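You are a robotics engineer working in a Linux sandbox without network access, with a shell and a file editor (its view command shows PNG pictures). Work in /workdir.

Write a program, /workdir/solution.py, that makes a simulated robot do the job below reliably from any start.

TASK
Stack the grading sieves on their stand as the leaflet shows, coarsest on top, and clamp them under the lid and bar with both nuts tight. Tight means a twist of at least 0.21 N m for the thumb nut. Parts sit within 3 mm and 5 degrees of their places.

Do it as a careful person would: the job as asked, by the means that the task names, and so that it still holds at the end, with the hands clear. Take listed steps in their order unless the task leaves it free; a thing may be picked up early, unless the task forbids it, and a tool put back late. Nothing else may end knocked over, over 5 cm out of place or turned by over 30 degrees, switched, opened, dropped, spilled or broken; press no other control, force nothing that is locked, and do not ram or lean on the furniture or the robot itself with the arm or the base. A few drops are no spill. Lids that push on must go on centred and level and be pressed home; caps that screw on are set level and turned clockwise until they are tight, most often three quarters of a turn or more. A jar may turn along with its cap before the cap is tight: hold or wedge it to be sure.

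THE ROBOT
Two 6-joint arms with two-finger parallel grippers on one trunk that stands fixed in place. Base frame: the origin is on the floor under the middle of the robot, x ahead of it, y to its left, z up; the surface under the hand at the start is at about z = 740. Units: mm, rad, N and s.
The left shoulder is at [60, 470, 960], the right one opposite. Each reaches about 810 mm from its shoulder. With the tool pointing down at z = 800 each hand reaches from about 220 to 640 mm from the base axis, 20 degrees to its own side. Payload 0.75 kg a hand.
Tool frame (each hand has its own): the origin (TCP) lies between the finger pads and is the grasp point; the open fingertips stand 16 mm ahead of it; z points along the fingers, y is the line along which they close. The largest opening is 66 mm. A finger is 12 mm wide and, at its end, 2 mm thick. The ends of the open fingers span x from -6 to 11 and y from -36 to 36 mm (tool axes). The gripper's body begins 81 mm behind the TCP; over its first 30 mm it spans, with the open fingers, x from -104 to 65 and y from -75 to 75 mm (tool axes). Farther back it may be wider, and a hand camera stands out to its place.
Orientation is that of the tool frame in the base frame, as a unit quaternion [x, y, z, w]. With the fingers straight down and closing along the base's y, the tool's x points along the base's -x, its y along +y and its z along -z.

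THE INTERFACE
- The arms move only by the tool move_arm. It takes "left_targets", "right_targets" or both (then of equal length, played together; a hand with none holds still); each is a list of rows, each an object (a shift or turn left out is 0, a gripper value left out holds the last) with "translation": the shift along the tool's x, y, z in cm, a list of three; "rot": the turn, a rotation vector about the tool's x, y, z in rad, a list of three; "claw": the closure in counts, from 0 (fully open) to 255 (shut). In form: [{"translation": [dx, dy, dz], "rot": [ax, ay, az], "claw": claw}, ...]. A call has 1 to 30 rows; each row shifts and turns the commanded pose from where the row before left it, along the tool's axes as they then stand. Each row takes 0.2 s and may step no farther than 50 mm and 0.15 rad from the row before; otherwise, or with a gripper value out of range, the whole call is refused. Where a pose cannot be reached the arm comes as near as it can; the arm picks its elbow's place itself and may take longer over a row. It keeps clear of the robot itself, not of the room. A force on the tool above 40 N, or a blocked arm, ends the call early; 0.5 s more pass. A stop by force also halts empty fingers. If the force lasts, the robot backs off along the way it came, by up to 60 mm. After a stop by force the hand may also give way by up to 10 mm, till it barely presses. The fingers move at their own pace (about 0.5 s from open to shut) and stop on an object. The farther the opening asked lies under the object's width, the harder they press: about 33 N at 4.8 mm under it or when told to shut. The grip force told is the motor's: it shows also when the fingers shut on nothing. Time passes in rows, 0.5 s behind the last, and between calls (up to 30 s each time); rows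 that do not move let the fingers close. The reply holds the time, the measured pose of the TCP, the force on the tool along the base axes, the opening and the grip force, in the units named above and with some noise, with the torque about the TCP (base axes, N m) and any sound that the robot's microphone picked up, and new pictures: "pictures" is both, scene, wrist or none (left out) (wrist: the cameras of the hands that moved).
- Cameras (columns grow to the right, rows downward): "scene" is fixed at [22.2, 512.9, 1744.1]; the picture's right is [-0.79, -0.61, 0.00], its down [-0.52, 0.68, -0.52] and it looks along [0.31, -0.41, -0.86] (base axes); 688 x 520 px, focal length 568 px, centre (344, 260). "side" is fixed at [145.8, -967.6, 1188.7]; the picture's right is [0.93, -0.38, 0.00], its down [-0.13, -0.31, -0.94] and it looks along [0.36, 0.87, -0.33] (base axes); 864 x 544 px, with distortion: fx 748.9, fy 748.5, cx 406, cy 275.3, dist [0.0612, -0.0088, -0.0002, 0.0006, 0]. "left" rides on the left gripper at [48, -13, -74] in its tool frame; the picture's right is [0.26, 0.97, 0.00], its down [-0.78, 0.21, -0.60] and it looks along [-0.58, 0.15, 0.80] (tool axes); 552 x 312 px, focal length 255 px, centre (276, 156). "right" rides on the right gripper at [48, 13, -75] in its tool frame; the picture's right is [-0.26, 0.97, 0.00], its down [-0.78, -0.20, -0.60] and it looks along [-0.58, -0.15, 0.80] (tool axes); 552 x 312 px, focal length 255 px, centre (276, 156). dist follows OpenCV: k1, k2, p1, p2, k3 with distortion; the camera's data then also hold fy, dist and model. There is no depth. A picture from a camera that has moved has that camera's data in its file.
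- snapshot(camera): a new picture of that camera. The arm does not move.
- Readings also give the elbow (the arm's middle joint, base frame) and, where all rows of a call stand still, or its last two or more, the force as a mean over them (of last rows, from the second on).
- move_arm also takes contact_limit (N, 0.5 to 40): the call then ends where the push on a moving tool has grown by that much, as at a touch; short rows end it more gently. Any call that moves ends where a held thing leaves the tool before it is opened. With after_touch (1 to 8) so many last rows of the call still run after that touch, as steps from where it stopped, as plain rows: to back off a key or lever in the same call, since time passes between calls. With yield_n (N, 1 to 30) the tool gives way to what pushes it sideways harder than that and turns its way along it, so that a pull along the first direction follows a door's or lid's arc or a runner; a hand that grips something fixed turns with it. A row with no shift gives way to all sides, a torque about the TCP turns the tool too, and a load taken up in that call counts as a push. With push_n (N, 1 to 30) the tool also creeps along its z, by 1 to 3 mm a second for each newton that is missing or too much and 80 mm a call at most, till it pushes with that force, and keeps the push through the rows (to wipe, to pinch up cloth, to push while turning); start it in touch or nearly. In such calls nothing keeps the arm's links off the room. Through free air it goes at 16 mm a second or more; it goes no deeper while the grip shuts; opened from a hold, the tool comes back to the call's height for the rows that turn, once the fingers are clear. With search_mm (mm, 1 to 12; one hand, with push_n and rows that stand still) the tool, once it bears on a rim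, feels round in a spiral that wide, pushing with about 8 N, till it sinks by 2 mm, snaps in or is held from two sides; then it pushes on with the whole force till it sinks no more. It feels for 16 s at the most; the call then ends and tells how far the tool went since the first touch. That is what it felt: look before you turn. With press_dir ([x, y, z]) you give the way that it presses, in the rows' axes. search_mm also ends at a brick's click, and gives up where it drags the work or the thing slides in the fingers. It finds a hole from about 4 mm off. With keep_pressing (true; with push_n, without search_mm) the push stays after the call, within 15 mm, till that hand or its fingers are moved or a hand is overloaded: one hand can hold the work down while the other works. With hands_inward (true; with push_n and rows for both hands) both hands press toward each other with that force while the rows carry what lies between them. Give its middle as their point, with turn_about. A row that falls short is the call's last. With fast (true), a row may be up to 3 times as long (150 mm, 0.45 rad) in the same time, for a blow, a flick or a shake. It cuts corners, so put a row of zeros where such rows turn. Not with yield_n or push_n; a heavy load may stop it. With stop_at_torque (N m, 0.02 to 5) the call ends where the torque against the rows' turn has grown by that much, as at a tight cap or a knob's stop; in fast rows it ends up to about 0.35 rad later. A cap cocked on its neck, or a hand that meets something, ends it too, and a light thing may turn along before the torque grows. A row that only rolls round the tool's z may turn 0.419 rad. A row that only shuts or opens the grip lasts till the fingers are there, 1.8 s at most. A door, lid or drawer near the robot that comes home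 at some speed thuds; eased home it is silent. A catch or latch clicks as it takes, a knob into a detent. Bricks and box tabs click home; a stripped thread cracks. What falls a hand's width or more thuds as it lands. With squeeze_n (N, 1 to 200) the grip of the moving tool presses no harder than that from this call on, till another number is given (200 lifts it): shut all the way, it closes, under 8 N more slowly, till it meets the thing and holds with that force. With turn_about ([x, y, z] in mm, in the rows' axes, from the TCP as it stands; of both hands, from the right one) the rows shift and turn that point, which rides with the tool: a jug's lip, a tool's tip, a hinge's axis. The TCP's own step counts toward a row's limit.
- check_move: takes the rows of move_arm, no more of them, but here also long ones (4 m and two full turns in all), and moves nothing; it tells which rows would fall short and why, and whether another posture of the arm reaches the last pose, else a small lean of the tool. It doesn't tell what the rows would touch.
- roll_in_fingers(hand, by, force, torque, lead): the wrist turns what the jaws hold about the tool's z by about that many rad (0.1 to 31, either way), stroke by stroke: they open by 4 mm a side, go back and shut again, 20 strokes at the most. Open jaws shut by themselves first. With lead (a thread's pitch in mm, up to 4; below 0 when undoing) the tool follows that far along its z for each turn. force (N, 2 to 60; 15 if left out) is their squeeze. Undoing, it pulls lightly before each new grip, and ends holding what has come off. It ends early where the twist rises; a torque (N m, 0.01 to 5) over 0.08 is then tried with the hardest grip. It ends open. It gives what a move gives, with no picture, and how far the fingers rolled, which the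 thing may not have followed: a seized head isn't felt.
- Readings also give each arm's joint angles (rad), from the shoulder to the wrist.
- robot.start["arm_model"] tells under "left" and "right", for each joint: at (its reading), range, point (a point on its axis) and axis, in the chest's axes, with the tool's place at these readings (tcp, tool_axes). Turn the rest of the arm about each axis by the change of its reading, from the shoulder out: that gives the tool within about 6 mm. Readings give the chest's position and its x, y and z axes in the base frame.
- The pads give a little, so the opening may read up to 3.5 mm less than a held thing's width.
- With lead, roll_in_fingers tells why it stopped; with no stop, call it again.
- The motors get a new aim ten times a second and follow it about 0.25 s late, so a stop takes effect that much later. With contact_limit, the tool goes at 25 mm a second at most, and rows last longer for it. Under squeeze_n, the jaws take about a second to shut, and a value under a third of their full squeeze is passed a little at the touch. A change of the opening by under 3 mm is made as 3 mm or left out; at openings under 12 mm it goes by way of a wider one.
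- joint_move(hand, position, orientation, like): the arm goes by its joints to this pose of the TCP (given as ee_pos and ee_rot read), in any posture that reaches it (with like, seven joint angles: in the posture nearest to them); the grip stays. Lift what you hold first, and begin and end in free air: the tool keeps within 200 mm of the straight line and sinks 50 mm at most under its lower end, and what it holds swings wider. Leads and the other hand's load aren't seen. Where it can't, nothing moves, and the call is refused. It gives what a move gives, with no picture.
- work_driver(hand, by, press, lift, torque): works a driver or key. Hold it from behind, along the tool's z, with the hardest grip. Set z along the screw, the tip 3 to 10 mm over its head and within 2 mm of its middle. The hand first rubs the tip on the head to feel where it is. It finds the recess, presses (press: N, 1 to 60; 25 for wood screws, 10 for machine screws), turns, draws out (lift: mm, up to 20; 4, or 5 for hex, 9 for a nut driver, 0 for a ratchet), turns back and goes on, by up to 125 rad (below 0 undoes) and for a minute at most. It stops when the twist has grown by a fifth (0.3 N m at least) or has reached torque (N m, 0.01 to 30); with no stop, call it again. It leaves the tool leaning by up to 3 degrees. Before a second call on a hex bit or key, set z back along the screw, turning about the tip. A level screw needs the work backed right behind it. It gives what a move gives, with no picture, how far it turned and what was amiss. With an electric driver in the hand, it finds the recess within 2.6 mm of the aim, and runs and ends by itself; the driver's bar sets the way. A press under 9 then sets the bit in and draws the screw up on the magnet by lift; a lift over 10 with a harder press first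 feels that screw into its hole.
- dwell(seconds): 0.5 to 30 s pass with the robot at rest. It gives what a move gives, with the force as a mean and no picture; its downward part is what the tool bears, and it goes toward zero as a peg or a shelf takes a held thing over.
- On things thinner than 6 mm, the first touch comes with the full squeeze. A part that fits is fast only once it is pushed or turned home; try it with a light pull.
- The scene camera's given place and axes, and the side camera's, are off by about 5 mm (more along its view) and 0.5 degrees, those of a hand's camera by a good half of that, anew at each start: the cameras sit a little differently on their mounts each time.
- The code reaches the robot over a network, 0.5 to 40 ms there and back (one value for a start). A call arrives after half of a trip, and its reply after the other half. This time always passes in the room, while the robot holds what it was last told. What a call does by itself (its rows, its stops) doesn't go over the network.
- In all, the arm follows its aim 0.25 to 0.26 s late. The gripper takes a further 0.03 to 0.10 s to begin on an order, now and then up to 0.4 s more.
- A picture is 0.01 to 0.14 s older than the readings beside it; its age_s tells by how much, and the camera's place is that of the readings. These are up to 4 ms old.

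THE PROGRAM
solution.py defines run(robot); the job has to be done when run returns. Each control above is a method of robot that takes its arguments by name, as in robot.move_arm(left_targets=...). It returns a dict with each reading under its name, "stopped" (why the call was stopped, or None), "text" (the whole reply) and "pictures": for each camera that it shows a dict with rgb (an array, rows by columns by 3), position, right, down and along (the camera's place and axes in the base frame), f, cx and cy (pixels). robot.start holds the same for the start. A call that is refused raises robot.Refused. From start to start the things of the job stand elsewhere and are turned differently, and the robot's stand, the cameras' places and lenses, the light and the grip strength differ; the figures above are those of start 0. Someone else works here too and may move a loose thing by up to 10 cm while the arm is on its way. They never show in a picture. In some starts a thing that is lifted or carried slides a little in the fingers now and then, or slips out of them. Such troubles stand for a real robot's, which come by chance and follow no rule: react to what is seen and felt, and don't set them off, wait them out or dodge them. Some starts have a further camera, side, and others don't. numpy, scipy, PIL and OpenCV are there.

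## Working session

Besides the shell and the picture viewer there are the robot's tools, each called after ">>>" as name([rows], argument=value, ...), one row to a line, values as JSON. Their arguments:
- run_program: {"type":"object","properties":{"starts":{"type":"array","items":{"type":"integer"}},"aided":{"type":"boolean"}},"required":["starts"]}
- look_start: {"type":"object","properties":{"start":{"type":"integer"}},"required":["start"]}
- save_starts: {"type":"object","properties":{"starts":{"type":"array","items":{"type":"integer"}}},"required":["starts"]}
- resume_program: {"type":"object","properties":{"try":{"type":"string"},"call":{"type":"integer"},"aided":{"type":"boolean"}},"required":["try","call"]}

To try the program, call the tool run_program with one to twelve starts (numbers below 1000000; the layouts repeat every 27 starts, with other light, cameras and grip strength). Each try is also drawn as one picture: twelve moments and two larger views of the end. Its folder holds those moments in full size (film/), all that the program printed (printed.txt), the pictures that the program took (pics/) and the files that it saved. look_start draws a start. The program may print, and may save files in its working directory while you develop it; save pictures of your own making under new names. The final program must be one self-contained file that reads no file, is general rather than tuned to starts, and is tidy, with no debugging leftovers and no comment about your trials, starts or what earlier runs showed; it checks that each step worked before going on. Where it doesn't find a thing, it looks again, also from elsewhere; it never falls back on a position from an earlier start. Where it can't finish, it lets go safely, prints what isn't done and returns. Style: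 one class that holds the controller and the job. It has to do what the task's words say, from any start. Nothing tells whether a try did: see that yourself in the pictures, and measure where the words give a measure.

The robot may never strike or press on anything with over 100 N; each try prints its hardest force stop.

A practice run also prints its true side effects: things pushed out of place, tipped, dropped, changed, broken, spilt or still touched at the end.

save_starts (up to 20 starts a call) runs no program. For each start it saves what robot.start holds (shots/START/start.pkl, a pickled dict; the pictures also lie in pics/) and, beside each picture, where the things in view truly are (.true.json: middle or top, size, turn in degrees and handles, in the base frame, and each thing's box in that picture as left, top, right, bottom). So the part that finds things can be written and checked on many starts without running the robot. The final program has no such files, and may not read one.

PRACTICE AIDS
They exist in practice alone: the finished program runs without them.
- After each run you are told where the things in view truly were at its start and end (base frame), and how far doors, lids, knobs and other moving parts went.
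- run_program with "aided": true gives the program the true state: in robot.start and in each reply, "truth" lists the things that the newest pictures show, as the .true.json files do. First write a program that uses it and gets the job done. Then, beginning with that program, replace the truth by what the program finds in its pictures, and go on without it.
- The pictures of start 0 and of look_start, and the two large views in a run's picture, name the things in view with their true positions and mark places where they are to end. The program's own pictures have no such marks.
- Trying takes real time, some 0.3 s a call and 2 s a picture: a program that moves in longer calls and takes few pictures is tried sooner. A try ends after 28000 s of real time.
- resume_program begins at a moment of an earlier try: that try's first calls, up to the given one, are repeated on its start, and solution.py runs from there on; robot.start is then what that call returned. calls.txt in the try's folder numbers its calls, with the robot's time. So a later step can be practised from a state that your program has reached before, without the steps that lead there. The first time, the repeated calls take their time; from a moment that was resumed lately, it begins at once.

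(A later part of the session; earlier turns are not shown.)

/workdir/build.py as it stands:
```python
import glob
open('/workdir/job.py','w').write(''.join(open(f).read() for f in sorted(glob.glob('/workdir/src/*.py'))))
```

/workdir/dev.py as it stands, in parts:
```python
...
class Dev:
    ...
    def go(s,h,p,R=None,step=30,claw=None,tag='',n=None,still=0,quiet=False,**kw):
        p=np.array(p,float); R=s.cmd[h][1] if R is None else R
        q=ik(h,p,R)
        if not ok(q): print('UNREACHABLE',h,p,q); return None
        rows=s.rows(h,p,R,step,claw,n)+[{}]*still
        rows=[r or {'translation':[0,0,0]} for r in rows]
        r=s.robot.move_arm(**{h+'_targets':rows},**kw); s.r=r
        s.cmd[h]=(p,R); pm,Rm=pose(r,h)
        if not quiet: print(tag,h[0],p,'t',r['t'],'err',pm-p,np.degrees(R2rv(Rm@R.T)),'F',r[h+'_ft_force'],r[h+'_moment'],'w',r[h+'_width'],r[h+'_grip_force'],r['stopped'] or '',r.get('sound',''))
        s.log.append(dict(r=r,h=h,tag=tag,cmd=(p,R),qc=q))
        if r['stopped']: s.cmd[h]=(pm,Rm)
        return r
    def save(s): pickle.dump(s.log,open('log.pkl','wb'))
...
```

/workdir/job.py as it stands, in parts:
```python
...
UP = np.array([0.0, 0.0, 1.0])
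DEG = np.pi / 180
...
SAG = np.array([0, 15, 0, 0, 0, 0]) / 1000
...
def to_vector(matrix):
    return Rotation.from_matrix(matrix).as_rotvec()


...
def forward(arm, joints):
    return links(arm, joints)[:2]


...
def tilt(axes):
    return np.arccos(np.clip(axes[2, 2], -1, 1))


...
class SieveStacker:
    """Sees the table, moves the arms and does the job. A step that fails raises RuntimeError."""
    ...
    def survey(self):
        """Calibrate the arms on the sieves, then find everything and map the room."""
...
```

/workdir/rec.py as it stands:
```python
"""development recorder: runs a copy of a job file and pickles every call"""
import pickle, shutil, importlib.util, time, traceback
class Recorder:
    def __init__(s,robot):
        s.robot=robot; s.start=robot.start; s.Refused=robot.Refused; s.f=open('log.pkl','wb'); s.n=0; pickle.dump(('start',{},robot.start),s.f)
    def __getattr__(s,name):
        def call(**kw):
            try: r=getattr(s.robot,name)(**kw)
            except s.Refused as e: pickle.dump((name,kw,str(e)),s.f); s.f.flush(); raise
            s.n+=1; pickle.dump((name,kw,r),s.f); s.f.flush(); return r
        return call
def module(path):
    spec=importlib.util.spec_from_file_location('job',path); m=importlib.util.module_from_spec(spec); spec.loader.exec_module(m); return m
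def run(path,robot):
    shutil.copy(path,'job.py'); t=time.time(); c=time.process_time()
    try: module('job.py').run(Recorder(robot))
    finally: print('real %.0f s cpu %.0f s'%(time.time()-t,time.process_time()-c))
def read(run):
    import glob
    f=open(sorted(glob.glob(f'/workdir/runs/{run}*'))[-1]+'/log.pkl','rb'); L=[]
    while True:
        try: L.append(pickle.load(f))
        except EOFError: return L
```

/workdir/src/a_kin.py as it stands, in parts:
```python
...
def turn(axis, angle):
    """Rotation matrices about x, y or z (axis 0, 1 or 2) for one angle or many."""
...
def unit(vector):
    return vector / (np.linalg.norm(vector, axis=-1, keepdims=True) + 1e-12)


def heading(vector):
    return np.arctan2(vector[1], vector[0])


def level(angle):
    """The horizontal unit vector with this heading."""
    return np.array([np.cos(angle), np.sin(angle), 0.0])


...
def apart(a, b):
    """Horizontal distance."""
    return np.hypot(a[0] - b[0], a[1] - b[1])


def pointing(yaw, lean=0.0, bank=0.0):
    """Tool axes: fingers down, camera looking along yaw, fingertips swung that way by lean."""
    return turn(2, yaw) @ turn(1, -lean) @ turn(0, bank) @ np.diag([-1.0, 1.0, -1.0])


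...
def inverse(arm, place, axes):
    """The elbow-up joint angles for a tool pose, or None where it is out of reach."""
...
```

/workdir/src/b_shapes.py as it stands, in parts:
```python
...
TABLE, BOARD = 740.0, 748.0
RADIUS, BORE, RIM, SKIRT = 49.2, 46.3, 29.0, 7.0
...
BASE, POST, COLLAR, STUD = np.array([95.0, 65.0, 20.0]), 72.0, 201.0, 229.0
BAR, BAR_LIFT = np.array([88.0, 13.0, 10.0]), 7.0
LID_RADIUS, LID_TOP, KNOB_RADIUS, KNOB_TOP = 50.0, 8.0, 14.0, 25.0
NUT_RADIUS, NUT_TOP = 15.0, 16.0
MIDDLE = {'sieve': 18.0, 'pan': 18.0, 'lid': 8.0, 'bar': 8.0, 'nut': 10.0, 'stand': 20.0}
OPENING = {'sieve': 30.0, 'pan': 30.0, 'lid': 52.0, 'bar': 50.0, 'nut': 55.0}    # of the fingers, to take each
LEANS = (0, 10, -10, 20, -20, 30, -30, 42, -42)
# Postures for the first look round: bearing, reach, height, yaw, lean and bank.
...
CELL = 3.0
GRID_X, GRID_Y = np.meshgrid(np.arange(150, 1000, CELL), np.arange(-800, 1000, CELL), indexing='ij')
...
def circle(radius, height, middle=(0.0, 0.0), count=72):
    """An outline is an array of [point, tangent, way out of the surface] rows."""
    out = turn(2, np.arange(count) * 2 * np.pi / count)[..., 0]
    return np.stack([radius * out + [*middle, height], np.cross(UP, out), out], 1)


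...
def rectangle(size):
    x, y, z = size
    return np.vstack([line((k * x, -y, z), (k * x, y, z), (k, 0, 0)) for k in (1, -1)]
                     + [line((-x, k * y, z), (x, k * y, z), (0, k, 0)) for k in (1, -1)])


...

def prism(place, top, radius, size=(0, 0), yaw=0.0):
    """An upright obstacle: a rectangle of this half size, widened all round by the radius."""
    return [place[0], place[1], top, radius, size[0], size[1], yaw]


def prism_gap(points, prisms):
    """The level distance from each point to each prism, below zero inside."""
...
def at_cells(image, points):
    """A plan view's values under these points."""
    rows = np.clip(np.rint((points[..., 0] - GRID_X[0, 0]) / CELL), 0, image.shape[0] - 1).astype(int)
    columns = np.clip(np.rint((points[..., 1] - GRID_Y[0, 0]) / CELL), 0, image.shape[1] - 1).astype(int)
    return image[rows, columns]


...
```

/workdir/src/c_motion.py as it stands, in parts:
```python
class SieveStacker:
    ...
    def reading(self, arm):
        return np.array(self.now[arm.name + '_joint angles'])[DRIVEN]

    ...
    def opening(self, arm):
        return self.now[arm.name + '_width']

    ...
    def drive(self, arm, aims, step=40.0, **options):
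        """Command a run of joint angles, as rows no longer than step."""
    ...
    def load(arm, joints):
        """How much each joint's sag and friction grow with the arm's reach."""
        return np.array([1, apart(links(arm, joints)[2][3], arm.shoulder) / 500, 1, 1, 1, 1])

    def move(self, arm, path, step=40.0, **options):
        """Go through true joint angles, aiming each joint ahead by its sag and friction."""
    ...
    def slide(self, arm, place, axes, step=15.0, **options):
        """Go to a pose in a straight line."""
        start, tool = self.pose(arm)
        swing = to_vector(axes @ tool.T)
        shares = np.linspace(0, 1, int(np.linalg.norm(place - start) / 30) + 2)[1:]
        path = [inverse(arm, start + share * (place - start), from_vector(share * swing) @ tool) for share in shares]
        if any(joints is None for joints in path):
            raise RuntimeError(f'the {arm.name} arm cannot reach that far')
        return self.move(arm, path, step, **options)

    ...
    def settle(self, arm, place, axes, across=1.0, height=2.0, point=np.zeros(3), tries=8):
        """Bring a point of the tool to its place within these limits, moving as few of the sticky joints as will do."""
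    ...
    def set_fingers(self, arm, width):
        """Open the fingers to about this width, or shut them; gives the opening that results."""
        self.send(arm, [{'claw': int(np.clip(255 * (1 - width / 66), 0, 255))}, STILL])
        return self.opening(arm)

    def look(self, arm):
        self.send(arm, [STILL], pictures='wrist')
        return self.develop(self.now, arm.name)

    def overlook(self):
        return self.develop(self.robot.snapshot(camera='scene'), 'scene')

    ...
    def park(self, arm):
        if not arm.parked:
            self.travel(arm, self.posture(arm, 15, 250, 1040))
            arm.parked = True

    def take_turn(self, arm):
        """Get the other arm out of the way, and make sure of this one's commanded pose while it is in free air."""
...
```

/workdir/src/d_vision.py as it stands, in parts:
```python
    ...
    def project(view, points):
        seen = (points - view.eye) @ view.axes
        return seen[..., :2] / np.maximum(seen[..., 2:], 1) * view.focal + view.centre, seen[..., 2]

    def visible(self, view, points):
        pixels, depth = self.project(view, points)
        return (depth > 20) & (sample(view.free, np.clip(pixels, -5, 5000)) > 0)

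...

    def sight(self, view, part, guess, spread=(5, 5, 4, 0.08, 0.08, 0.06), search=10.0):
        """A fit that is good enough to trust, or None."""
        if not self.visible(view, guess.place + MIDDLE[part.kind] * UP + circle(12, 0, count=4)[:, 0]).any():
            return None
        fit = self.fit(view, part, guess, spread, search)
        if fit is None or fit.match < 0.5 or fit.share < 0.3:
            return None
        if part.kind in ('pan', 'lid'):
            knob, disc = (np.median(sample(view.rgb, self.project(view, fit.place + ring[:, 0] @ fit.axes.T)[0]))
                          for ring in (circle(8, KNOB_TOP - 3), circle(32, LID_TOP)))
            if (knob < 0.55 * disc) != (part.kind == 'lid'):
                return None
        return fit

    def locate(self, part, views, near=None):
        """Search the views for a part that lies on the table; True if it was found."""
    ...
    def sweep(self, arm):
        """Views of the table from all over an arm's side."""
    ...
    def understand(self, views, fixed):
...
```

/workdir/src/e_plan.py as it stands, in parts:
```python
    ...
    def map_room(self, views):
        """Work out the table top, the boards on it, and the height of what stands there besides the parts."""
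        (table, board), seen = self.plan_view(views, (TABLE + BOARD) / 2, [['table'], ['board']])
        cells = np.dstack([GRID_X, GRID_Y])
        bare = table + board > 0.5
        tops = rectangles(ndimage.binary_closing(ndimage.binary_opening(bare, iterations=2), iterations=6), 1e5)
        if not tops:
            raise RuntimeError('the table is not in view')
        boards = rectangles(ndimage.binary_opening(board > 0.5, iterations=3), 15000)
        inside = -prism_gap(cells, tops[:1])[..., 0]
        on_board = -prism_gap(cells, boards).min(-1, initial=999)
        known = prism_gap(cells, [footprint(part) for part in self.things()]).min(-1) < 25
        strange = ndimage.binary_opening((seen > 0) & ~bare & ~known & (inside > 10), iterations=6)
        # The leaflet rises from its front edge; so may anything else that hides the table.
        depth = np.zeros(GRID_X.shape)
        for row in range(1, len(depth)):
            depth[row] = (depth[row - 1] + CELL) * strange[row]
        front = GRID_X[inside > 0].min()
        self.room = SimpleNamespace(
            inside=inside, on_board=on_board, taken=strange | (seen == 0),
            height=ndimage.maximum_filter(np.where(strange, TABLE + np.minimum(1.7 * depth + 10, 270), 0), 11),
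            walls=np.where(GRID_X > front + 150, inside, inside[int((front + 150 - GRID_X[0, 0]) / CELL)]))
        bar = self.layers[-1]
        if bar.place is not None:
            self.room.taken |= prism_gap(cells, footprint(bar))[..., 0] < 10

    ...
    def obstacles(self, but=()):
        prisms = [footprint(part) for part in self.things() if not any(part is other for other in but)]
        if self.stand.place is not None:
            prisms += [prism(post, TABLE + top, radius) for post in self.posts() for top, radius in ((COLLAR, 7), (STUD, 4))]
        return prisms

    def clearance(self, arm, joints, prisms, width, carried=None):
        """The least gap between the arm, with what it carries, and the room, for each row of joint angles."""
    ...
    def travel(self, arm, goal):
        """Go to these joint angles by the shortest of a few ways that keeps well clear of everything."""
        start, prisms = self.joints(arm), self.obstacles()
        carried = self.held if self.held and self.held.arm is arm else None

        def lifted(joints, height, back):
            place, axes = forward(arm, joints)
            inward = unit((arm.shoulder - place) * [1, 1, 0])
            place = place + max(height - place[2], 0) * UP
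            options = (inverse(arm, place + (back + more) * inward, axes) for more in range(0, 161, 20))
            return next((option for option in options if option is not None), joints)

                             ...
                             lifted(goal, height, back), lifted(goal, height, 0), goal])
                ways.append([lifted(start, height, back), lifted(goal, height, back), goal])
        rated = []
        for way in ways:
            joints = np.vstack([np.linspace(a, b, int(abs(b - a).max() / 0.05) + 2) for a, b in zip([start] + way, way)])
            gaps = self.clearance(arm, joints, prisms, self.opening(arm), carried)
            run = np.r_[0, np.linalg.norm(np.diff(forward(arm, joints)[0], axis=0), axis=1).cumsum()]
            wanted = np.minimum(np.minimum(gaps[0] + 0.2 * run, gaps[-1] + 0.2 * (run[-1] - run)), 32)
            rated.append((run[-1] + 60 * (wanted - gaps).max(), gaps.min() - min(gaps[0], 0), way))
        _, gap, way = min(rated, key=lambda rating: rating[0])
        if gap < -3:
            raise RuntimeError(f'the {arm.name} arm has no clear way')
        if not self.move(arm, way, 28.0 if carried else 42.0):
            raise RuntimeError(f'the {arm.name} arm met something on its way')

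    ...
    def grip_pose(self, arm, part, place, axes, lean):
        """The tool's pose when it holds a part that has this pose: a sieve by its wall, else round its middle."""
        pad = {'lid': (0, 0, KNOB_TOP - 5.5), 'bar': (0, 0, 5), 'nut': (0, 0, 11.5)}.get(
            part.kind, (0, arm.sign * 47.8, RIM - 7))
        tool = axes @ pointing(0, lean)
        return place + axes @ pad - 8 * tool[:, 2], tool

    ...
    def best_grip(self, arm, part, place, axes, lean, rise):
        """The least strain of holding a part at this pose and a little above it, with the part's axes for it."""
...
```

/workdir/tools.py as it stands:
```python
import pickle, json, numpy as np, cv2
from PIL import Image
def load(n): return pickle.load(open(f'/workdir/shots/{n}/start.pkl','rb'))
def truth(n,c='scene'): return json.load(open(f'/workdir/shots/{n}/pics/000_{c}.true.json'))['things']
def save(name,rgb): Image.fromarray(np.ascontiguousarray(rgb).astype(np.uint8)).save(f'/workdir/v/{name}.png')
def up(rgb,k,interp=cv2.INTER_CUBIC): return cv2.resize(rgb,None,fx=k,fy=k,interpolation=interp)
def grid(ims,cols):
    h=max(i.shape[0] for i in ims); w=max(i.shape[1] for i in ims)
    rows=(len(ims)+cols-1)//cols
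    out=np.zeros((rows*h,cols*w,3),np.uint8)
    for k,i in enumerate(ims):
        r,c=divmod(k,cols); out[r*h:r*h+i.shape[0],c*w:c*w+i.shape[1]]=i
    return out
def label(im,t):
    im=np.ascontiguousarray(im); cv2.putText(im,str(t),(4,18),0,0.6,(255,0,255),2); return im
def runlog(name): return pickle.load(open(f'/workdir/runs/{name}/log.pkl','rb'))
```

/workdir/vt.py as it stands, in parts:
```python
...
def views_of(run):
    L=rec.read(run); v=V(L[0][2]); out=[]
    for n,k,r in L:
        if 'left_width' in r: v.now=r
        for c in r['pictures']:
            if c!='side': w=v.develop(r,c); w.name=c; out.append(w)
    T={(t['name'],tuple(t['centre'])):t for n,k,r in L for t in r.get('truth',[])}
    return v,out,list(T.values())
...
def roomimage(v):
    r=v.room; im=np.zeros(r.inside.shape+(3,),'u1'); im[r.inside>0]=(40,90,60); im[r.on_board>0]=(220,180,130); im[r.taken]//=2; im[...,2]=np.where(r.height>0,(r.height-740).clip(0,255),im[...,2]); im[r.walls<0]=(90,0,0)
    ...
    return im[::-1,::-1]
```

View /workdir/start0/pics/000_scene.png

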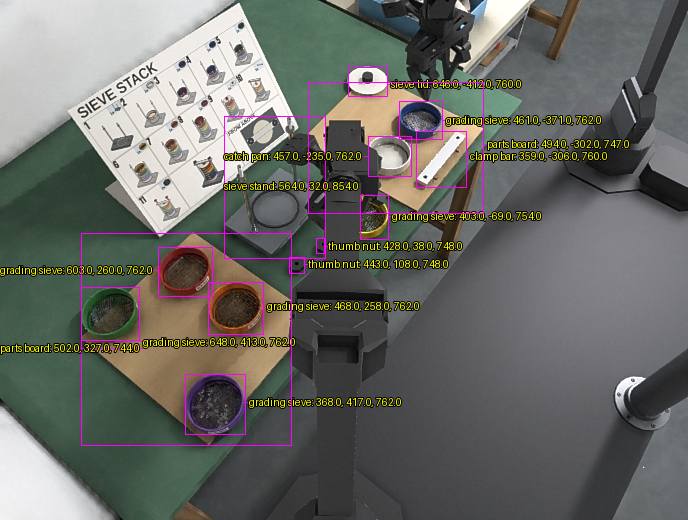

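View /workdir/start0/pics/000_side.png

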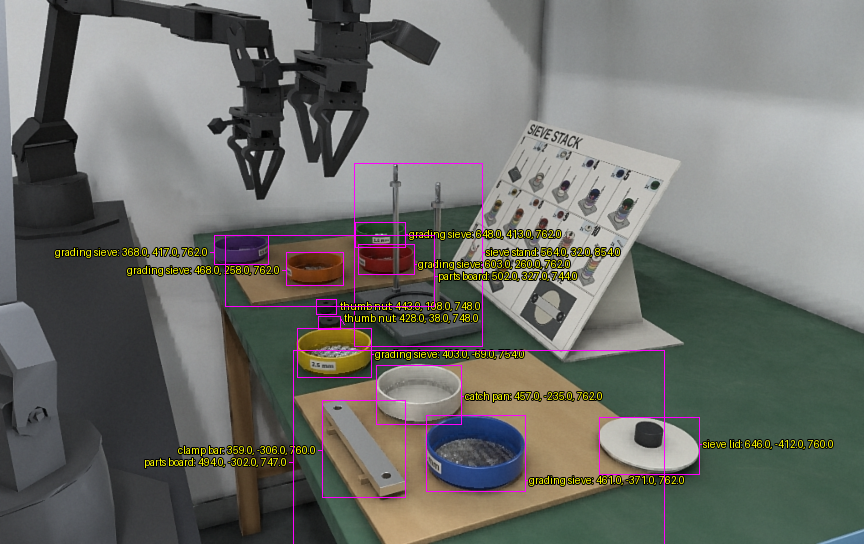

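```bash
cd /workdir && cat > src/f_handle.py <<'EOF'

    # ----- looking again -----

    def look_at(self, arm, point, yaw=0.0):
        """A view from over a point of the table, or from as near to that as the arm gets."""
        bearing, prisms = heading(point - arm.shoulder), self.obstacles()
        for reach in range(int(np.clip(apart(point, arm.shoulder) - 110, 230, 500)), 200, -30):
            for height in (930, 1030):
                joints = inverse(arm, arm.shoulder * [1, 1, 0] + reach * level(bearing) + height * UP, pointing(bearing + yaw))
                if joints is not None and self.clearance(arm, joints, prisms, 66)[0] > 25:
                    self.travel(arm, joints)
                    return self.look(arm)
        return self.look(arm)

    def nearest_arm(self, point):
        return min(self.arms, key=lambda arm: apart(point, arm.shoulder))

    def find(self, part):
        """Search for a part that is not where it was last seen: near there first, then everywhere."""
        views, near, part.place = [], part.place, None
        if near is not None:
            arm = self.nearest_arm(near)
            self.take_turn(arm)
            self.set_fingers(arm, 66)
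            for yaw in (0, 0.7, -0.7):
                views.append(self.look_at(arm, near, yaw))
                if self.locate(part, views, near):
                    return
        for arm in self.arms:
            views += self.sweep(arm)
            if self.locate(part, views):
                return
        self.park(self.arms[1])
        if not self.locate(part, [self.overlook()]):
            raise RuntimeError(f'the {part.name} is nowhere to be seen')

    # ----- taking and setting down -----

    def go(self, arm, place, axes):
        joints = inverse(arm, place, axes)
        if joints is None:
            raise RuntimeError(f'the {arm.name} arm cannot reach that far')
        self.travel(arm, joints)

    def take(self, part, plan):
        """Grip a part and lift it clear."""
        arm = plan.arm
        self.take_turn(arm)
        self.set_fingers(arm, OPENING[part.kind])
        part.axes = self.best_grip(arm, part, part.place, part.axes, plan.lean, 45)[1]
        for back in (80, 36):
            tcp, tool = self.grip_pose(arm, part, part.place, part.axes, plan.lean)
            (self.go if back > 50 else self.slide)(arm, tcp - back * tool[:, 2], tool)
            fit = self.sight(self.look(arm), part, part, least=0.2)
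            if fit is None:
                self.find(part)
                raise RuntimeError(f'the {part.name} was not at its place')
            part.place, part.axes = fit.place, fit.axes
        tcp, tool = self.grip_pose(arm, part, part.place, part.axes, plan.lean)
        self.settle(arm, tcp - 26 * tool[:, 2], tool, 2.0, 5.0)
        if not self.slide(arm, tcp, tool):
            raise RuntimeError(f'the fingers met something at the {part.name}')
        self.settle(arm, tcp, tool, 1.5, 1.5)
        tcp, tool = self.pose(arm)
        self.set_fingers(arm, 0)
        self.held = SimpleNamespace(part=part, arm=arm, place=tool.T @ (part.place - tcp), axes=tool.T @ part.axes)
        self.slide(arm, tcp + 45 * UP, tool)
        self.check_hold()

    def held_pose(self):
        tcp, tool = self.pose(self.held.arm)
        return SimpleNamespace(place=tcp + tool @ self.held.place, axes=tool @ self.held.axes)

    def check_hold(self):
        """See how the part sits in the fingers; gives the view with that part masked out."""
        held, view = self.held, self.look(self.held.arm)
        fit = self.sight(view, held.part, self.held_pose(), (3, 3, 3, 0.08, 0.08, 0.05), 6.0, least=0.12)
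        if fit:
            held.place, held.axes = view.tool.T @ (fit.place - view.tcp), view.tool.T @ fit.axes
        if self.opening(held.arm) < GRIPPED[held.part.kind]:
            held.part.place, self.held = self.held_pose().place, None
            raise RuntimeError(f'the {held.part.name} is not in the fingers')
        pose = self.held_pose()
        pixels = self.project(view, pose.place + hull(held.part) @ pose.axes.T)[0]
        covered = cv2.fillConvexPoly(np.zeros_like(view.free), cv2.convexHull(np.int32(pixels)), 1)
        view.free = view.free & 1 - cv2.dilate(covered, np.ones((5, 5)))
        return view

    def tool_for(self, place, axes):
        """The tool's pose that gives the held part this pose."""
        tool = axes @ self.held.axes.T
        return place - tool @ self.held.place, tool

    def align(self, place, axes, across=1.0, height=2.0):
        """Bring the held part's foot to this pose."""
        return self.settle(self.held.arm, *self.tool_for(place, axes), across, height, self.held.place)

    def let_go(self):
        """Open the fingers and draw them back; gives a view of the part where it was left."""
        arm, part, pose = self.held.arm, self.held.part, self.held_pose()
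        part.place, part.axes, self.held = pose.place, pose.axes, None
        self.set_fingers(arm, OPENING[part.kind])
        tcp, tool = self.pose(arm)
        self.slide(arm, tcp + 35 * unit(UP - tool[:, 2]), tool)
        return self.look(arm)

    def set_down(self, place, axes):
        """Lay the held part on a free spot."""
        arm, part = self.held.arm, self.held.part
        self.go(arm, *self.tool_for(place + 50 * UP, axes))
        self.check_hold()
        self.slide(arm, *self.tool_for(place + 6 * UP, axes))
        self.align(place + 5 * UP, axes, 4.0)
        self.slide(arm, *self.tool_for(place - 2 * UP, axes), 5.0)
        fit = self.sight(self.let_go(), part, SimpleNamespace(place=place, axes=axes), least=0.2)
        if fit:
            part.place, part.axes = fit.place, fit.axes

    def free_spots(self, part, keep_out=()):
        """Flat places where a part can lie with room for the fingers."""
        radius = {'nut': NUT_RADIUS + 10, 'bar': BAR[0] - 10}.get(part.kind, RADIUS)
        room = (abs(self.room.on_board) > radius + 6) & (self.room.inside > radius + 15)
        room &= ndimage.distance_transform_edt(~self.room.taken) * CELL > radius + 10
        spots = np.dstack([GRID_X, GRID_Y, np.where(self.room.on_board > 0, BOARD, TABLE)])[::5, ::5][room[::5, ::5]]
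        return spots[prism_gap(spots, self.obstacles(but=[part]) + list(keep_out)).min(-1) > radius + 20]

    def shift(self, part, toward, keep_out=()):
        """Move a part to a free spot that is handy for this arm."""
        spots = self.free_spots(part, keep_out)
        handy = abs(apart(spots.T, toward.shoulder) - 440).clip(60)
        plans = []
        for arm in self.arms:
            cost = handy + 2 * (apart(spots.T, arm.shoulder) - 540).clip(0) + 0.3 * apart(spots.T, part.place)
            for index in np.argsort(cost)[:24:4] if apart(part.place, arm.shoulder) < 760 else ():
                plan = self.plan(part, spots[index], turn(2, heading(spots[index] - arm.shoulder)), [arm])
                if plan:
                    plans.append((plan.strain + cost[index] / 40, spots[index], plan))
                    break
        if not plans:
            raise RuntimeError(f'there is no way to move the {part.name}')
        _, spot, plan = min(plans, key=lambda option: option[0])
        self.take(part, plan)
        self.set_down(spot, plan.axes)
EOF
cat > src/g_stand.py <<'EOF'

    # ----- drawing the stand within reach -----

    def overreach(self, place, yaw):
        """How far the worse post lies beyond where an upright hand can turn its nut."""
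        posts = [place + side * POST * turn(2, yaw)[..., 0] for side in (1, -1)]
        return np.max([np.min([apart(post.T, arm.shoulder) for arm in self.arms], 0) for post in posts], 0) - NUT_REACH

    def room_for_stand(self, place, yaw):
        """The least gap between the stand's base at this pose and the boards, the table's edge and the leaflet."""
        edge = place[..., None, :] + rectangle(BASE)[::3, 0] @ np.swapaxes(turn(2, yaw), -1, -2)
        return at_cells(self.room.bare, edge).min(-1)

    def pulls_to(self, goal, goal_yaw, side):
        """Pulls on one post and the other in turn that bring the stand near a pose: (side, post's path, stand's poses)."""
        place, yaw, pulls = self.stand.place * [1, 1, 0], heading(self.stand.axes[:, 0]), []
        while len(pulls) < 3 and self.overreach(place, yaw) > -8:
            post, other = place + side * POST * level(yaw), place - side * POST * level(yaw)
            path = np.linspace(post, goal + side * POST * level(goal_yaw), 12) - other
            path = other + unit(path) * np.linalg.norm(path, axis=1, keepdims=True).clip(2 * POST)
            places, yaws = towed(place - side * PIVOT * level(yaw), path, side)
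            pulls.append(SimpleNamespace(side=side, path=path, places=places, yaws=yaws))
            place, yaw, side = places[-1], yaws[-1], -side
        return pulls if self.overreach(place, yaw) < -8 else None

    def pinch_pose(self, arm, post, back=0.0):
        """The tool's pose for pinching a post low enough not to tip the stand."""
        bearing = heading(post - arm.shoulder)
        return post * [1, 1, 0] + (TABLE + 78) * UP - (5 + back) * level(bearing), pointing(bearing, 63 * DEG)

    def plan_pulls(self):
        """The shortest pulls that bring both posts within reach and keep the base on the bare table."""
        start, start_yaw = self.stand.place, heading(self.stand.axes[:, 0])
        x, y, turned = (grid.ravel() for grid in np.mgrid[-220:21:10, -90:91:10, -50:51:10])
        goals, yaws = np.column_stack([start[0] + x, start[1] + y, 0 * x]), start_yaw + turned * DEG
        reaches = np.array([apart(goals.T, arm.shoulder) for arm in self.arms])
        cost = np.hypot(x, y) + 0.7 * abs(turned) + (2 * (reaches - 590)).clip(0, 60).sum(0) + 3 * (reaches.min(0) - 590).clip(0)
        usable = (self.overreach(goals, yaws) < -18) & (self.room_for_stand(goals, yaws) > 12)
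        least = min(self.room_for_stand(start, start_yaw) - 4, 5)
        for index in np.flatnonzero(usable)[np.argsort(cost[usable])]:
            options = [self.pulls_to(goals[index], yaws[index], side) for side in (1, -1)]
            options = [pulls for pulls in options
                       if pulls and min(self.room_for_stand(pull.places, pull.yaws).min() for pull in pulls) > least]
            if options:
                return min(options, key=lambda pulls: sum(100 + apart(pull.path[0], pull.path[-1]) for pull in pulls))
        raise RuntimeError('there is no room to draw the stand nearer')

    def see_stand(self, arm):
        """Measure the stand's pose with this hand's camera."""
        self.take_turn(arm)
        self.set_fingers(arm, 66)
        view = self.look_at(arm, self.stand.place)
        fit = self.sight(view, self.stand, self.stand, (10, 10, 2, 0.005, 0.005, 0.12), 16.0)
        if fit:
            self.stand.place, self.stand.axes = fit.place, fit.axes
        else:
            self.find(self.stand)

    def pull(self, arm, pull):
        """Pinch a post and lead it along its path."""
        self.set_fingers(arm, 52)
        self.go(arm, *self.pinch_pose(arm, pull.path[0], 55))
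        self.settle(arm, *self.pinch_pose(arm, pull.path[0], 45), 4.0, 4.0)
        self.slide(arm, *self.pinch_pose(arm, pull.path[0]))
        self.settle(arm, *self.pinch_pose(arm, pull.path[0]), 3.0, 3.0)
        if self.set_fingers(arm, 0) > 3:
            self.move(arm, [inverse(arm, *self.pinch_pose(arm, post)) for post in pull.path[1:]], 10.0)
            self.settle(arm, *self.pinch_pose(arm, pull.path[-1]), 5.0, 10.0, tries=3)
            self.drive(arm, [self.reading(arm) - SAG * self.load(arm, arm.aim)])
            tcp, tool = self.pose(arm)
            post = (tcp + 5 * level(heading(tool[:, 2]))) * [1, 1, 0]
            places, yaws = towed(pull.places[-1] - pull.side * PIVOT * level(pull.yaws[-1]), [post], pull.side)
            self.stand.place, self.stand.axes = places[0] + TABLE * UP, turn(2, yaws[0])
        self.set_fingers(arm, 52)
        self.slide(arm, *self.pinch_pose(arm, self.pose(arm)[0], 55))

    def draw_stand(self):
        """Clear the way, and draw the stand to where both nuts can be turned."""
        for _ in range(14):
            if self.overreach(self.stand.place, heading(self.stand.axes[:, 0])) < 0:
                return
            pulls = self.plan_pulls()
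            swept = [prism(place, 0, 14, BASE, yaw) for pull in pulls for place, yaw in zip(pull.places, pull.yaws)]
            in_way = [part for part in self.parts if not part.seated and part.place is not None
                      and prism_gap(part.place + hull(part) @ part.axes.T, swept).min() < 0]
            if in_way:
                part = min(in_way, key=lambda part: part.place[0])
                self.shift(part, self.nearest_arm(pulls[-1].places[-1] + 0.3 * (part.place - pulls[-1].places[-1])), swept)
                continue
            arm = self.nearest_arm(pulls[0].path[-1])
            before = self.stand.place
            self.see_stand(arm)
            if apart(before, self.stand.place) < 10:
                pulls[0].path[0] = self.posts()[pulls[0].side < 0]
                self.pull(arm, pulls[0])
                self.see_stand(arm)
        raise RuntimeError('the stand does not come within reach')
EOF
python - <<'EOF'
import re
p='/workdir/src/b_shapes.py'; s=open(p).read()
s=s.replace("LEANS = (0,","GRIPPED = {'sieve': 0.4, 'pan': 0.4, 'lid': 18.0, 'bar': 18.0, 'nut': 20.0}     # the least opening with each between them\nNUT_REACH = 545.0       # from a shoulder, with the hand upright over a stud\nPIVOT = 61.0            # pulled by one post, the stand turns about a point this far beyond its middle\nLEANS = (0,")
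s=s.replace('''def prism(place, top''','''def hull(part):
    """Points that enclose a part, in its own frame."""
    if part.kind == 'bar':
        return np.vstack([rectangle(BAR * [1, 1, k])[:, 0] for k in (0, 1)])
    rings = {'nut': ((NUT_RADIUS, 0), (NUT_RADIUS, NUT_TOP)),
             'lid': ((BORE, 0), (LID_RADIUS, LID_TOP), (KNOB_RADIUS, KNOB_TOP))}.get(
        part.kind, ((BORE, 0), (RADIUS, SKIRT), (RADIUS, RIM)))
    return np.vstack([circle(*ring)[:, 0] for ring in rings])


def towed(pivot, path, side):
    """The stand's places and yaws as one post is led along a path and the pivot trails it."""
    ways = []
    for post in path:
        ways.append(unit(post - pivot))
        pivot = post - (POST + PIVOT) * ways[-1]
    return path - POST * np.array(ways), heading(side * np.transpose(ways))


def prism(place, top''')
open(p,'w').write(s)
p='/workdir/src/d_vision.py'; s=open(p).read()
s=s.replace("search=10.0):\n        \"\"\"A fit that is good enough to trust, or None.\"\"\"\n        if not self.visible(view, guess.place + MIDDLE[part.kind] * UP + circle(12, 0, count=4)[:, 0]).any():\n            return None\n","search=10.0, least=0.3):\n        \"\"\"A fit that is good enough to trust, with at least this share of the outline seen, or None.\"\"\"\n")
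s=s.replace("fit.share < 0.3:","fit.share < least:")
s=s.replace("        if part.kind in ('pan', 'lid'):\n            knob","        if part.kind in ('pan', 'lid') and least >= 0.3:\n            knob")
open(p,'w').write(s)
p='/workdir/src/e_plan.py'; s=open(p).read()
s=s.replace("inside=inside, on_board=on_board, taken=strange | (seen == 0),","inside=inside, on_board=on_board, taken=strange | (seen == 0),\n            bare=np.minimum(np.minimum(inside, -on_board), ndimage.distance_transform_edt(~strange) * CELL),")
s=s.replace("'bar': (0, 0, 5),","'bar': (0, 0, 9),")
s=s.replace("start, prisms = self.joints(arm), self.obstacles()\n","start, prisms = self.joints(arm), self.obstacles() + [prism((0, 0), BOARD + RIM, 2000)]\n")
s=s.replace("gaps.min() - min(gaps[0], 0), way","gaps.min() - min(gaps[0], gaps[-1], 0), way")
open(p,'w').write(s)
EOF
cat > t12.py <<'EOF'
# offline: survey state -> stand plan and transfer plans
from vt import *
import pickle, os
ims=[]
for s in sys.argv[1:]:
    f=f'/workdir/v/state_{s}.pkl'
    v,W,T=views_of(s); H=[w for w in W if w.arm][2:]
    if os.path.exists(f): v.__dict__.update(pickle.load(open(f,'rb')))
    else:
        v.understand(H,[w for w in W if not w.arm][-1:]); pickle.dump({k:x for k,x in vars(v).items() if k not in('robot','now')},open(f,'wb'))
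    t0=time.process_time(); im=roomimage(v).copy()
    px=lambda p:(int(im.shape[1]-1-(p[1]+800)/3),int(im.shape[0]-1-(p[0]-150)/3))
    try:
        P=v.plan_pulls()
        print(s,'stand',v.stand.place,round(heading(v.stand.axes[:,0])/DEG),'->',P[-1].places[-1],round(P[-1].yaws[-1]/DEG),[(v.nearest_arm(p.path[-1]).name,round(apart(p.path[0],p.path[-1]))) for p in P],'reach',[round(apart(P[-1].places[-1],a.shoulder)) for a in v.arms],'cpu %.1f'%(time.process_time()-t0))
        for p in P:
            cv2.polylines(im,[np.int32([px(q) for q in p.path])],False,(255,0,0),1)
            cv2.polylines(im,[np.int32([px(q) for q in p.places[-1]+np.array([[1,1,0],[1,-1,0],[-1,-1,0],[-1,1,0]])*BASE@turn(2,p.yaws[-1]).T])],True,(0,255,255),1)
        for q in v.free_spots(v.layers[0]): cv2.circle(im,px(q),0,(255,255,255))
    except RuntimeError as e: print(s,e)
    ims.append(label(im[60:,70:-70].copy(),s))
save('a',grid(ims,3))
EOF
python t12.py 014_start27 014_start28 014_start29 014_start30 014_start31 014_start32 014_start33 014_start34 014_start35 014_start36 014_start37 014_start39
```

```text
014_start27 stand [566.3  33.4 739.9] 93 -> [401.7   3.9   0. ] 97 [('right', 173), ('left', 132)] reach [578, 584] cpu 0.0
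014_start28 stand [555.   23.7 740.5] 101 -> [401.1   3.5   0. ] 86 [('left', 149), ('right', 147)] reach [578, 584] cpu 0.0
014_start29 stand [514.   14.5 740.4] 90 -> [398.4   4.6   0. ] 93 [('right', 120), ('left', 107)] reach [575, 583] cpu 0.0
014_start30 stand [443.1 -26.4 739.7] 12 -> [401.7  25.1   0. ] 76 [('left', 142)] reach [561, 602] cpu 0.0
014_start31 stand [483.6  33.1 740.2] 173 -> [417.1  89.7   0. ] -133 [('left', 51), ('left', 119)] reach [522, 664] cpu 0.0
014_start32 there is no room to draw the stand nearer
014_start33 stand [545.   44.2 739.7] 91 -> [400.9   4.1   0. ] 86 [('left', 155), ('right', 145)] reach [577, 584] cpu 0.0
014_start34 stand [641.4 114.5 739.8] 83 -> [454.7 132.2   0. ] 57 [('left', 227), ('left', 97)] reach [520, 720] cpu 0.0
014_start35 stand [511.2 -13.1 739.9] 88 -> [395.7  -3.4   0. ] 84 [('left', 120), ('right', 109)] reach [580, 575] cpu 0.0
014_start36 there is no room to draw the stand nearer
014_start37 stand [490.5  23.8 740.5] 47 -> [404.3  13.1   0. ] 80 [('right', 63), ('left', 93)] reach [572, 593] cpu 0.0
014_start39 stand [522.4 106.8 740.2] 164 -> [392.7 115.5   0. ] -165 [('left', 134), ('left', 32)] reach [486, 673] cpu 0.0
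```

View /workdir/v/a.png

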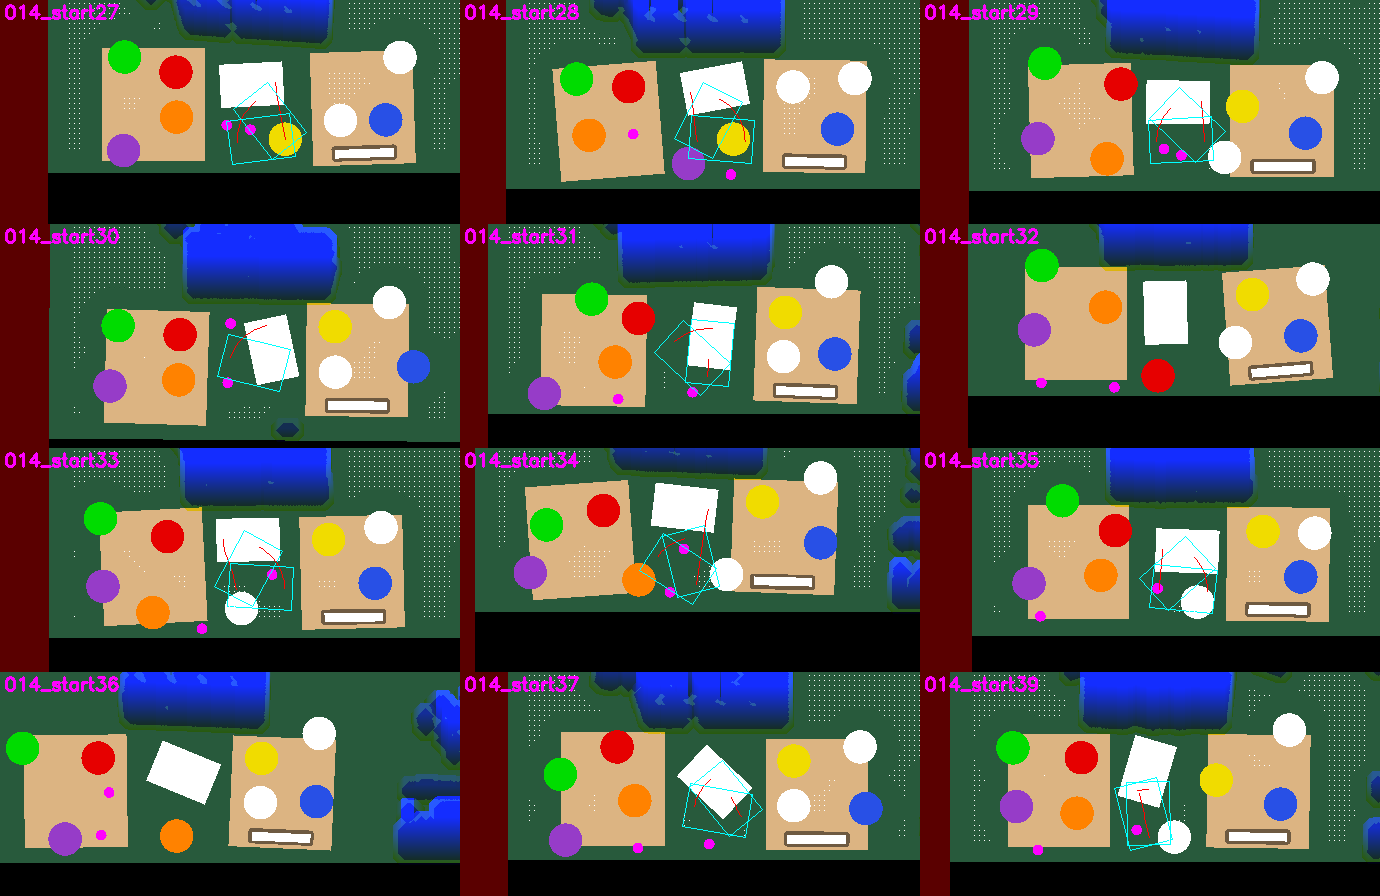

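```bash
cd /workdir && python - <<'EOF'
import tools, numpy as np
for n in range(27):
    T={}
    for c in ('scene','side','left','right'):
        try:
            for t in tools.truth(n,c): T[(t['name'],tuple(t['centre']))]=t
        except FileNotFoundError: pass
    st=[t for t in T.values() if 'stand' in t['name']]
    b=[t for t in T.values() if 'board' in t['name']]
    print(n,[(t['centre'][:2],t.get('yaw_deg',t.get('turn'))) for t in st],[(t['centre'][:2],t.get('yaw_deg',t.get('turn'))) for t in b])
print(st[0])
EOF
```

```text
0 [([564.0, 32.0], None)] [([494.0, -302.0], None), ([502.0, 327.0], None)]
1 [([552.0, 23.0], None)] [([452.0, 342.0], None), ([466.0, -277.0], None)]
2 [([516.0, 18.0], None)] [([460.0, -296.0], None), ([458.0, 309.0], None)]
3 [([446.0, -24.0], None)] [([416.0, -282.0], None), ([391.0, 321.0], None)]
4 [([481.0, 27.0], None)] [([447.0, -258.0], None)]
5 [([551.0, 49.0], None)] [([509.0, -288.0], None)]
6 [([544.0, 45.0], None)] [([460.0, 330.0], None), ([448.0, -268.0], None)]
7 [([647.0, 113.0], None)] [([561.0, -186.0], None)]
8 [([505.0, -8.0], None)] [([466.0, -282.0], None), ([466.0, 318.0], None)]
9 [([518.0, 236.0], None)] [([455.0, -62.0], None)]
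10 [([484.0, 23.0], None)] [([464.0, 330.0], None), ([446.0, -283.0], None)]
11 [([557.0, 110.0], None)] [([504.0, -197.0], None)]
12 [([523.0, 103.0], None)] [([466.0, 368.0], None), ([459.0, -230.0], None)]
13 [([482.0, 40.0], None)] [([454.0, -275.0], None), ([456.0, 334.0], None)]
14 [([583.0, 140.0], None)] [([496.0, -138.0], None)]
15 [([510.0, 100.0], None)] [([442.0, -167.0], None)]
16 [([527.0, 204.0], None)] [([462.0, -113.0], None)]
17 [([517.0, 30.0], None)] [([458.0, -229.0], None)]
18 [([544.0, 173.0], None)] [([506.0, 497.0], None), ([497.0, -154.0], None)]
19 [([536.0, 28.0], None)] [([507.0, -274.0], None)]
20 [([519.0, -6.0], None)] [([438.0, 340.0], None), ([449.0, -297.0], None)]
21 [([538.0, 1.0], None)] [([458.0, -305.0], None), ([446.0, 344.0], None)]
22 [([537.0, 14.0], None)] [([448.0, -305.0], None), ([440.0, 339.0], None)]
23 [([519.0, 13.0], None)] [([461.0, -307.0], None), ([460.0, 335.0], None)]
24 [([533.0, 202.0], None)] [([453.0, -125.0], None), ([456.0, 542.0], None)]
25 [([540.0, 53.0], None)] [([508.0, -266.0], None)]
26 [([522.0, 9.0], None)] [([457.0, -289.0], None)]
{'name': 'sieve stand', 'centre': [522.0, 9.0, 854.0], 'size': [190.0, 130.0, 229.0], 'yaw': -89.0, 'tilt': 0, 'foot_top_z': [740.0, 969.0], 'box': [457, 13, 552, 85]}
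```

```bash
cd /workdir && cat > rec.py <<'EOF'
"""development recorder: runs a copy of the job, pickles every call, traces methods, saves checkpoints"""
import pickle, shutil, importlib.util, time, traceback, glob, numpy as np, zlib, os
np.set_printoptions(suppress=True,precision=1,linewidth=220)
class Recorder:
    def __init__(s,robot,n=0):
        s.robot=robot; s.start=robot.start; s.Refused=robot.Refused; s.f=open('log.pkl','wb'); s.n=n; s.truth=[]; s.note=lambda *a:None; s.dump(('start',{},robot.start))
    def dump(s,x):
        pickle.dump(x,s.f); s.f.flush()
        if isinstance(x[2],dict) and x[2].get('truth'): s.truth=x[2]['truth']
    def __getattr__(s,name):
        def call(**kw):
            s.n+=1
            try: r=getattr(s.robot,name)(**kw)
            except s.Refused as e: s.dump((name,kw,str(e))); s.note('REFUSED',e); raise
            s.dump((name,kw,r))
            if r.get('stopped'): s.note('STOPPED',r['stopped'])
            snd=[l for l in r.get('text','').split('\n') if 'sound' in l.lower() or 'heard' in l.lower()]
            if snd: s.note('SOUND',*snd)
            return r
        return call
def module(path):
    spec=importlib.util.spec_from_file_location('job',path); m=importlib.util.module_from_spec(spec); spec.loader.exec_module(m); return m
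HALF=dict(sieve=14.5,pan=14.5,lid=12.5,bar=5,nut=8,stand=114.5)
def versus(T,part,pose):
    c=pose.place+HALF[part.kind]*pose.axes[:,2]; T=[t for t in T if t['name'].split()[-1]==part.kind]
    if not T: return ''
    t=min(T,key=lambda t:np.linalg.norm(t['centre']-c)); return ' err%s ttilt %s tyaw %s'%(c-t['centre'],t.get('tilt'),t.get('yaw'))
def short(x):
    if isinstance(x,np.ndarray): return str(x) if x.shape==(3,) else ''
    if isinstance(x,(float,np.floating)): return '%.2f'%x
    if isinstance(x,(bool,np.bool_,int,str)): return str(x)
    if hasattr(x,'lean'): return 'plan(%s lean %.0f strain %.1f)'%(x.arm.name,np.degrees(x.lean),x.strain)
    return getattr(x,'name','')
TRACE='survey find take let_go set_down shift see_stand pull draw_stand seat lower mount tighten stroke recover attempt travel settle check_hold sight set_fingers locate see_seat verify press_home ease inspect'.split()
CHECK='survey shift pull draw_stand mount tighten take'.split()
SAVE={}
def instrument(m,job,R):
    out=open('trace.txt','w'); depth=[0]; quiet=[0]
    def note(*a): print('%4d %6.1f'%(R.n,job.now['t']),' '*depth[0],*a,file=out,flush=True)
    R.note=note; m.note=note
    def wrap(name,f):
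        def g(self,*a,**k):
            args=' '.join(filter(None,map(short,a)))
            if name not in('sight','settle','set_fingers','travel','locate','check_hold') and not quiet[0]: note(name,args)
            depth[0]+=1; quiet[0]+=name in('survey','locate'); n0=R.n
            try: r=f(self,*a,**k)
            except Exception as e:
                if not getattr(e,'seen',0): note('!!',name,repr(e)); e.seen=1
                raise
            finally: depth[0]-=1; quiet[0]-=name in('survey','locate')
            if not quiet[0]:
                if name=='sight':
                    note('sight',a[1].name,'NONE' if r is None else '%s d%s tilt %.1f yaw %.1f m%.2f s%.2f sd%s'%(r.place,r.place-a[2].place,np.degrees(m.tilt(r.axes)),np.degrees(m.heading(r.axes[:,0])),r.match,r.share,np.sqrt(np.diag(r.doubt))[:3])+versus(R.truth,a[1],r))
                    pickle.dump((R.n,a[1].name,a[1].kind,a[0].eye,a[0].axes,zlib.compress(a[0].free.tobytes()),(a[2].place,a[2].axes),r and (r.place,r.axes)),open('sights.pkl','ab'))
                elif name=='settle':
                    tcp,tool=self.pose(a[0]); pt=a[5] if len(a)>5 else np.zeros(3); note('settle',r,R.n-n0,'miss',a[1]+a[2]@pt-tcp-tool@pt,np.degrees(m.to_vector(a[2]@tool.T)),'F',np.array(self.now[a[0].name+'_ft_force']))
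                elif name=='travel': note('travel',a[0].name,self.pose(a[0])[0],'miss',m.forward(*a[:2])[0]-self.pose(a[0])[0])
                elif name=='check_hold': note('held',self.held.place,np.degrees(m.to_vector(self.held.axes@np.diag([-1,1,-1.]))),'w',self.opening(self.held.arm))
                elif name in('set_fingers','locate','stroke'): note(name,args,'->',short(r))
            if name in CHECK:
                pickle.dump({k:v for k,v in vars(self).items() if k not in('robot','now')},open('state_%d.pkl'%R.n,'wb')); note('checkpoint',name)
            return r
        return g
    for name in TRACE:
        if hasattr(m.SieveStacker,name): setattr(m.SieveStacker,name,wrap(name,getattr(m.SieveStacker,name)))
def run(robot,do=None,resume=None):
    shutil.copy('/workdir/job.py','job.py'); t=time.time(); c=time.process_time(); m=module('job.py'); R=Recorder(robot,resume[1] if resume else 0)
    if resume:
        job=m.SieveStacker.__new__(m.SieveStacker); job.__dict__.update(pickle.load(open(folder(resume[0])+'/state_%d.pkl'%resume[1],'rb'))); job.robot,job.now=R,R.start
    else: job=m.SieveStacker(R)
    instrument(m,job,R)
    try: do(job,m) if do else job.work()
    except Exception: print(traceback.format_exc()[-700:])
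    print('real %.0f s cpu %.0f s'%(time.time()-t,time.process_time()-c))
def folder(run): return sorted(glob.glob(f'/workdir/runs/{run}*'))[-1]
def read(run):
    f=open(folder(run)+'/log.pkl','rb'); L=[]
    while True:
        try: L.append(pickle.load(f))
        except EOFError: return L
EOF
cat > solution.py <<'EOF'
import sys; sys.path.insert(0,'/workdir')
import rec
def do(j,m):
    j.survey(); j.draw_stand()
def run(robot): rec.run(robot,do)
EOF
python build.py; df -h /workdir | tail -1; du -sh runs
```

```text
/dev/vda        252G  2.3G   79G   3% /
576M	runs
```

>>> run_program(starts=[0], aided=true)

```text
start 0: the program ran to its end; ended at 269 s after 160 calls; force stops 0; side effects: none; picture: runs/015_start0/film.png
truly, at the start (base frame, mm): sieve stand middle [564.0, 32.0, 854.0], turned -87.0 degrees; catch pan middle [457.0, -235.0, 762.0], turned -88.0 degrees; grading sieve middle [368.0, 417.0, 762.0], turned -130.0 degrees; grading sieve middle [461.0, -371.0, 762.0], turned -88.0 degrees; grading sieve middle [648.0, 413.0, 762.0], turned 162.0 degrees; grading sieve middle [403.0, -69.0, 754.0], turned -35.0 degrees; grading sieve middle [468.0, 258.0, 762.0], turned -89.0 degrees; grading sieve middle [603.0, 260.0, 762.0], turned -89.0 degrees; sieve lid middle [646.0, -412.0, 760.0], turned 40.0 degrees; clamp bar middle [359.0, -306.0, 760.0], turned -88.0 degrees; thumb nut middle [443.0, 108.0, 748.0], turned -97.0 degrees; thumb nut middle [428.0, 38.0, 748.0], turned -37.0 degrees; parts board middle [494.0, -302.0, 747.0], turned -88.0 degrees; parts board middle [502.0, 327.0, 744.0], turned -89.0 degrees
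truly, at the end (base frame, mm): sieve stand middle [405.0, 23.0, 854.0], turned -105.0 degrees; catch pan middle [457.0, -235.0, 762.0], turned -88.0 degrees; grading sieve middle [368.0, 417.0, 762.0], turned -130.0 degrees; grading sieve middle [461.0, -371.0, 762.0], turned -88.0 degrees; grading sieve middle [648.0, 413.0, 762.0], turned 162.0 degrees; grading sieve middle [570.0, -307.0, 762.0], turned -35.0 degrees; grading sieve middle [468.0, 258.0, 762.0], turned -89.0 degrees; grading sieve middle [603.0, 260.0, 762.0], turned -89.0 degrees; sieve lid middle [646.0, -412.0, 760.0], turned 40.0 degrees; clamp bar middle [359.0, -306.0, 760.0], turned -88.0 degrees; thumb nut middle [522.0, 339.0, 756.0], turned 53.0 degrees; thumb nut middle [389.0, 208.0, 756.0], turned -60.0 degrees; parts board middle [502.0, 327.0, 744.0], turned -89.0 degrees; parts board middle [494.0, -302.0, 747.0], turned -88.0 degrees
real 240 s cpu 24 s
```

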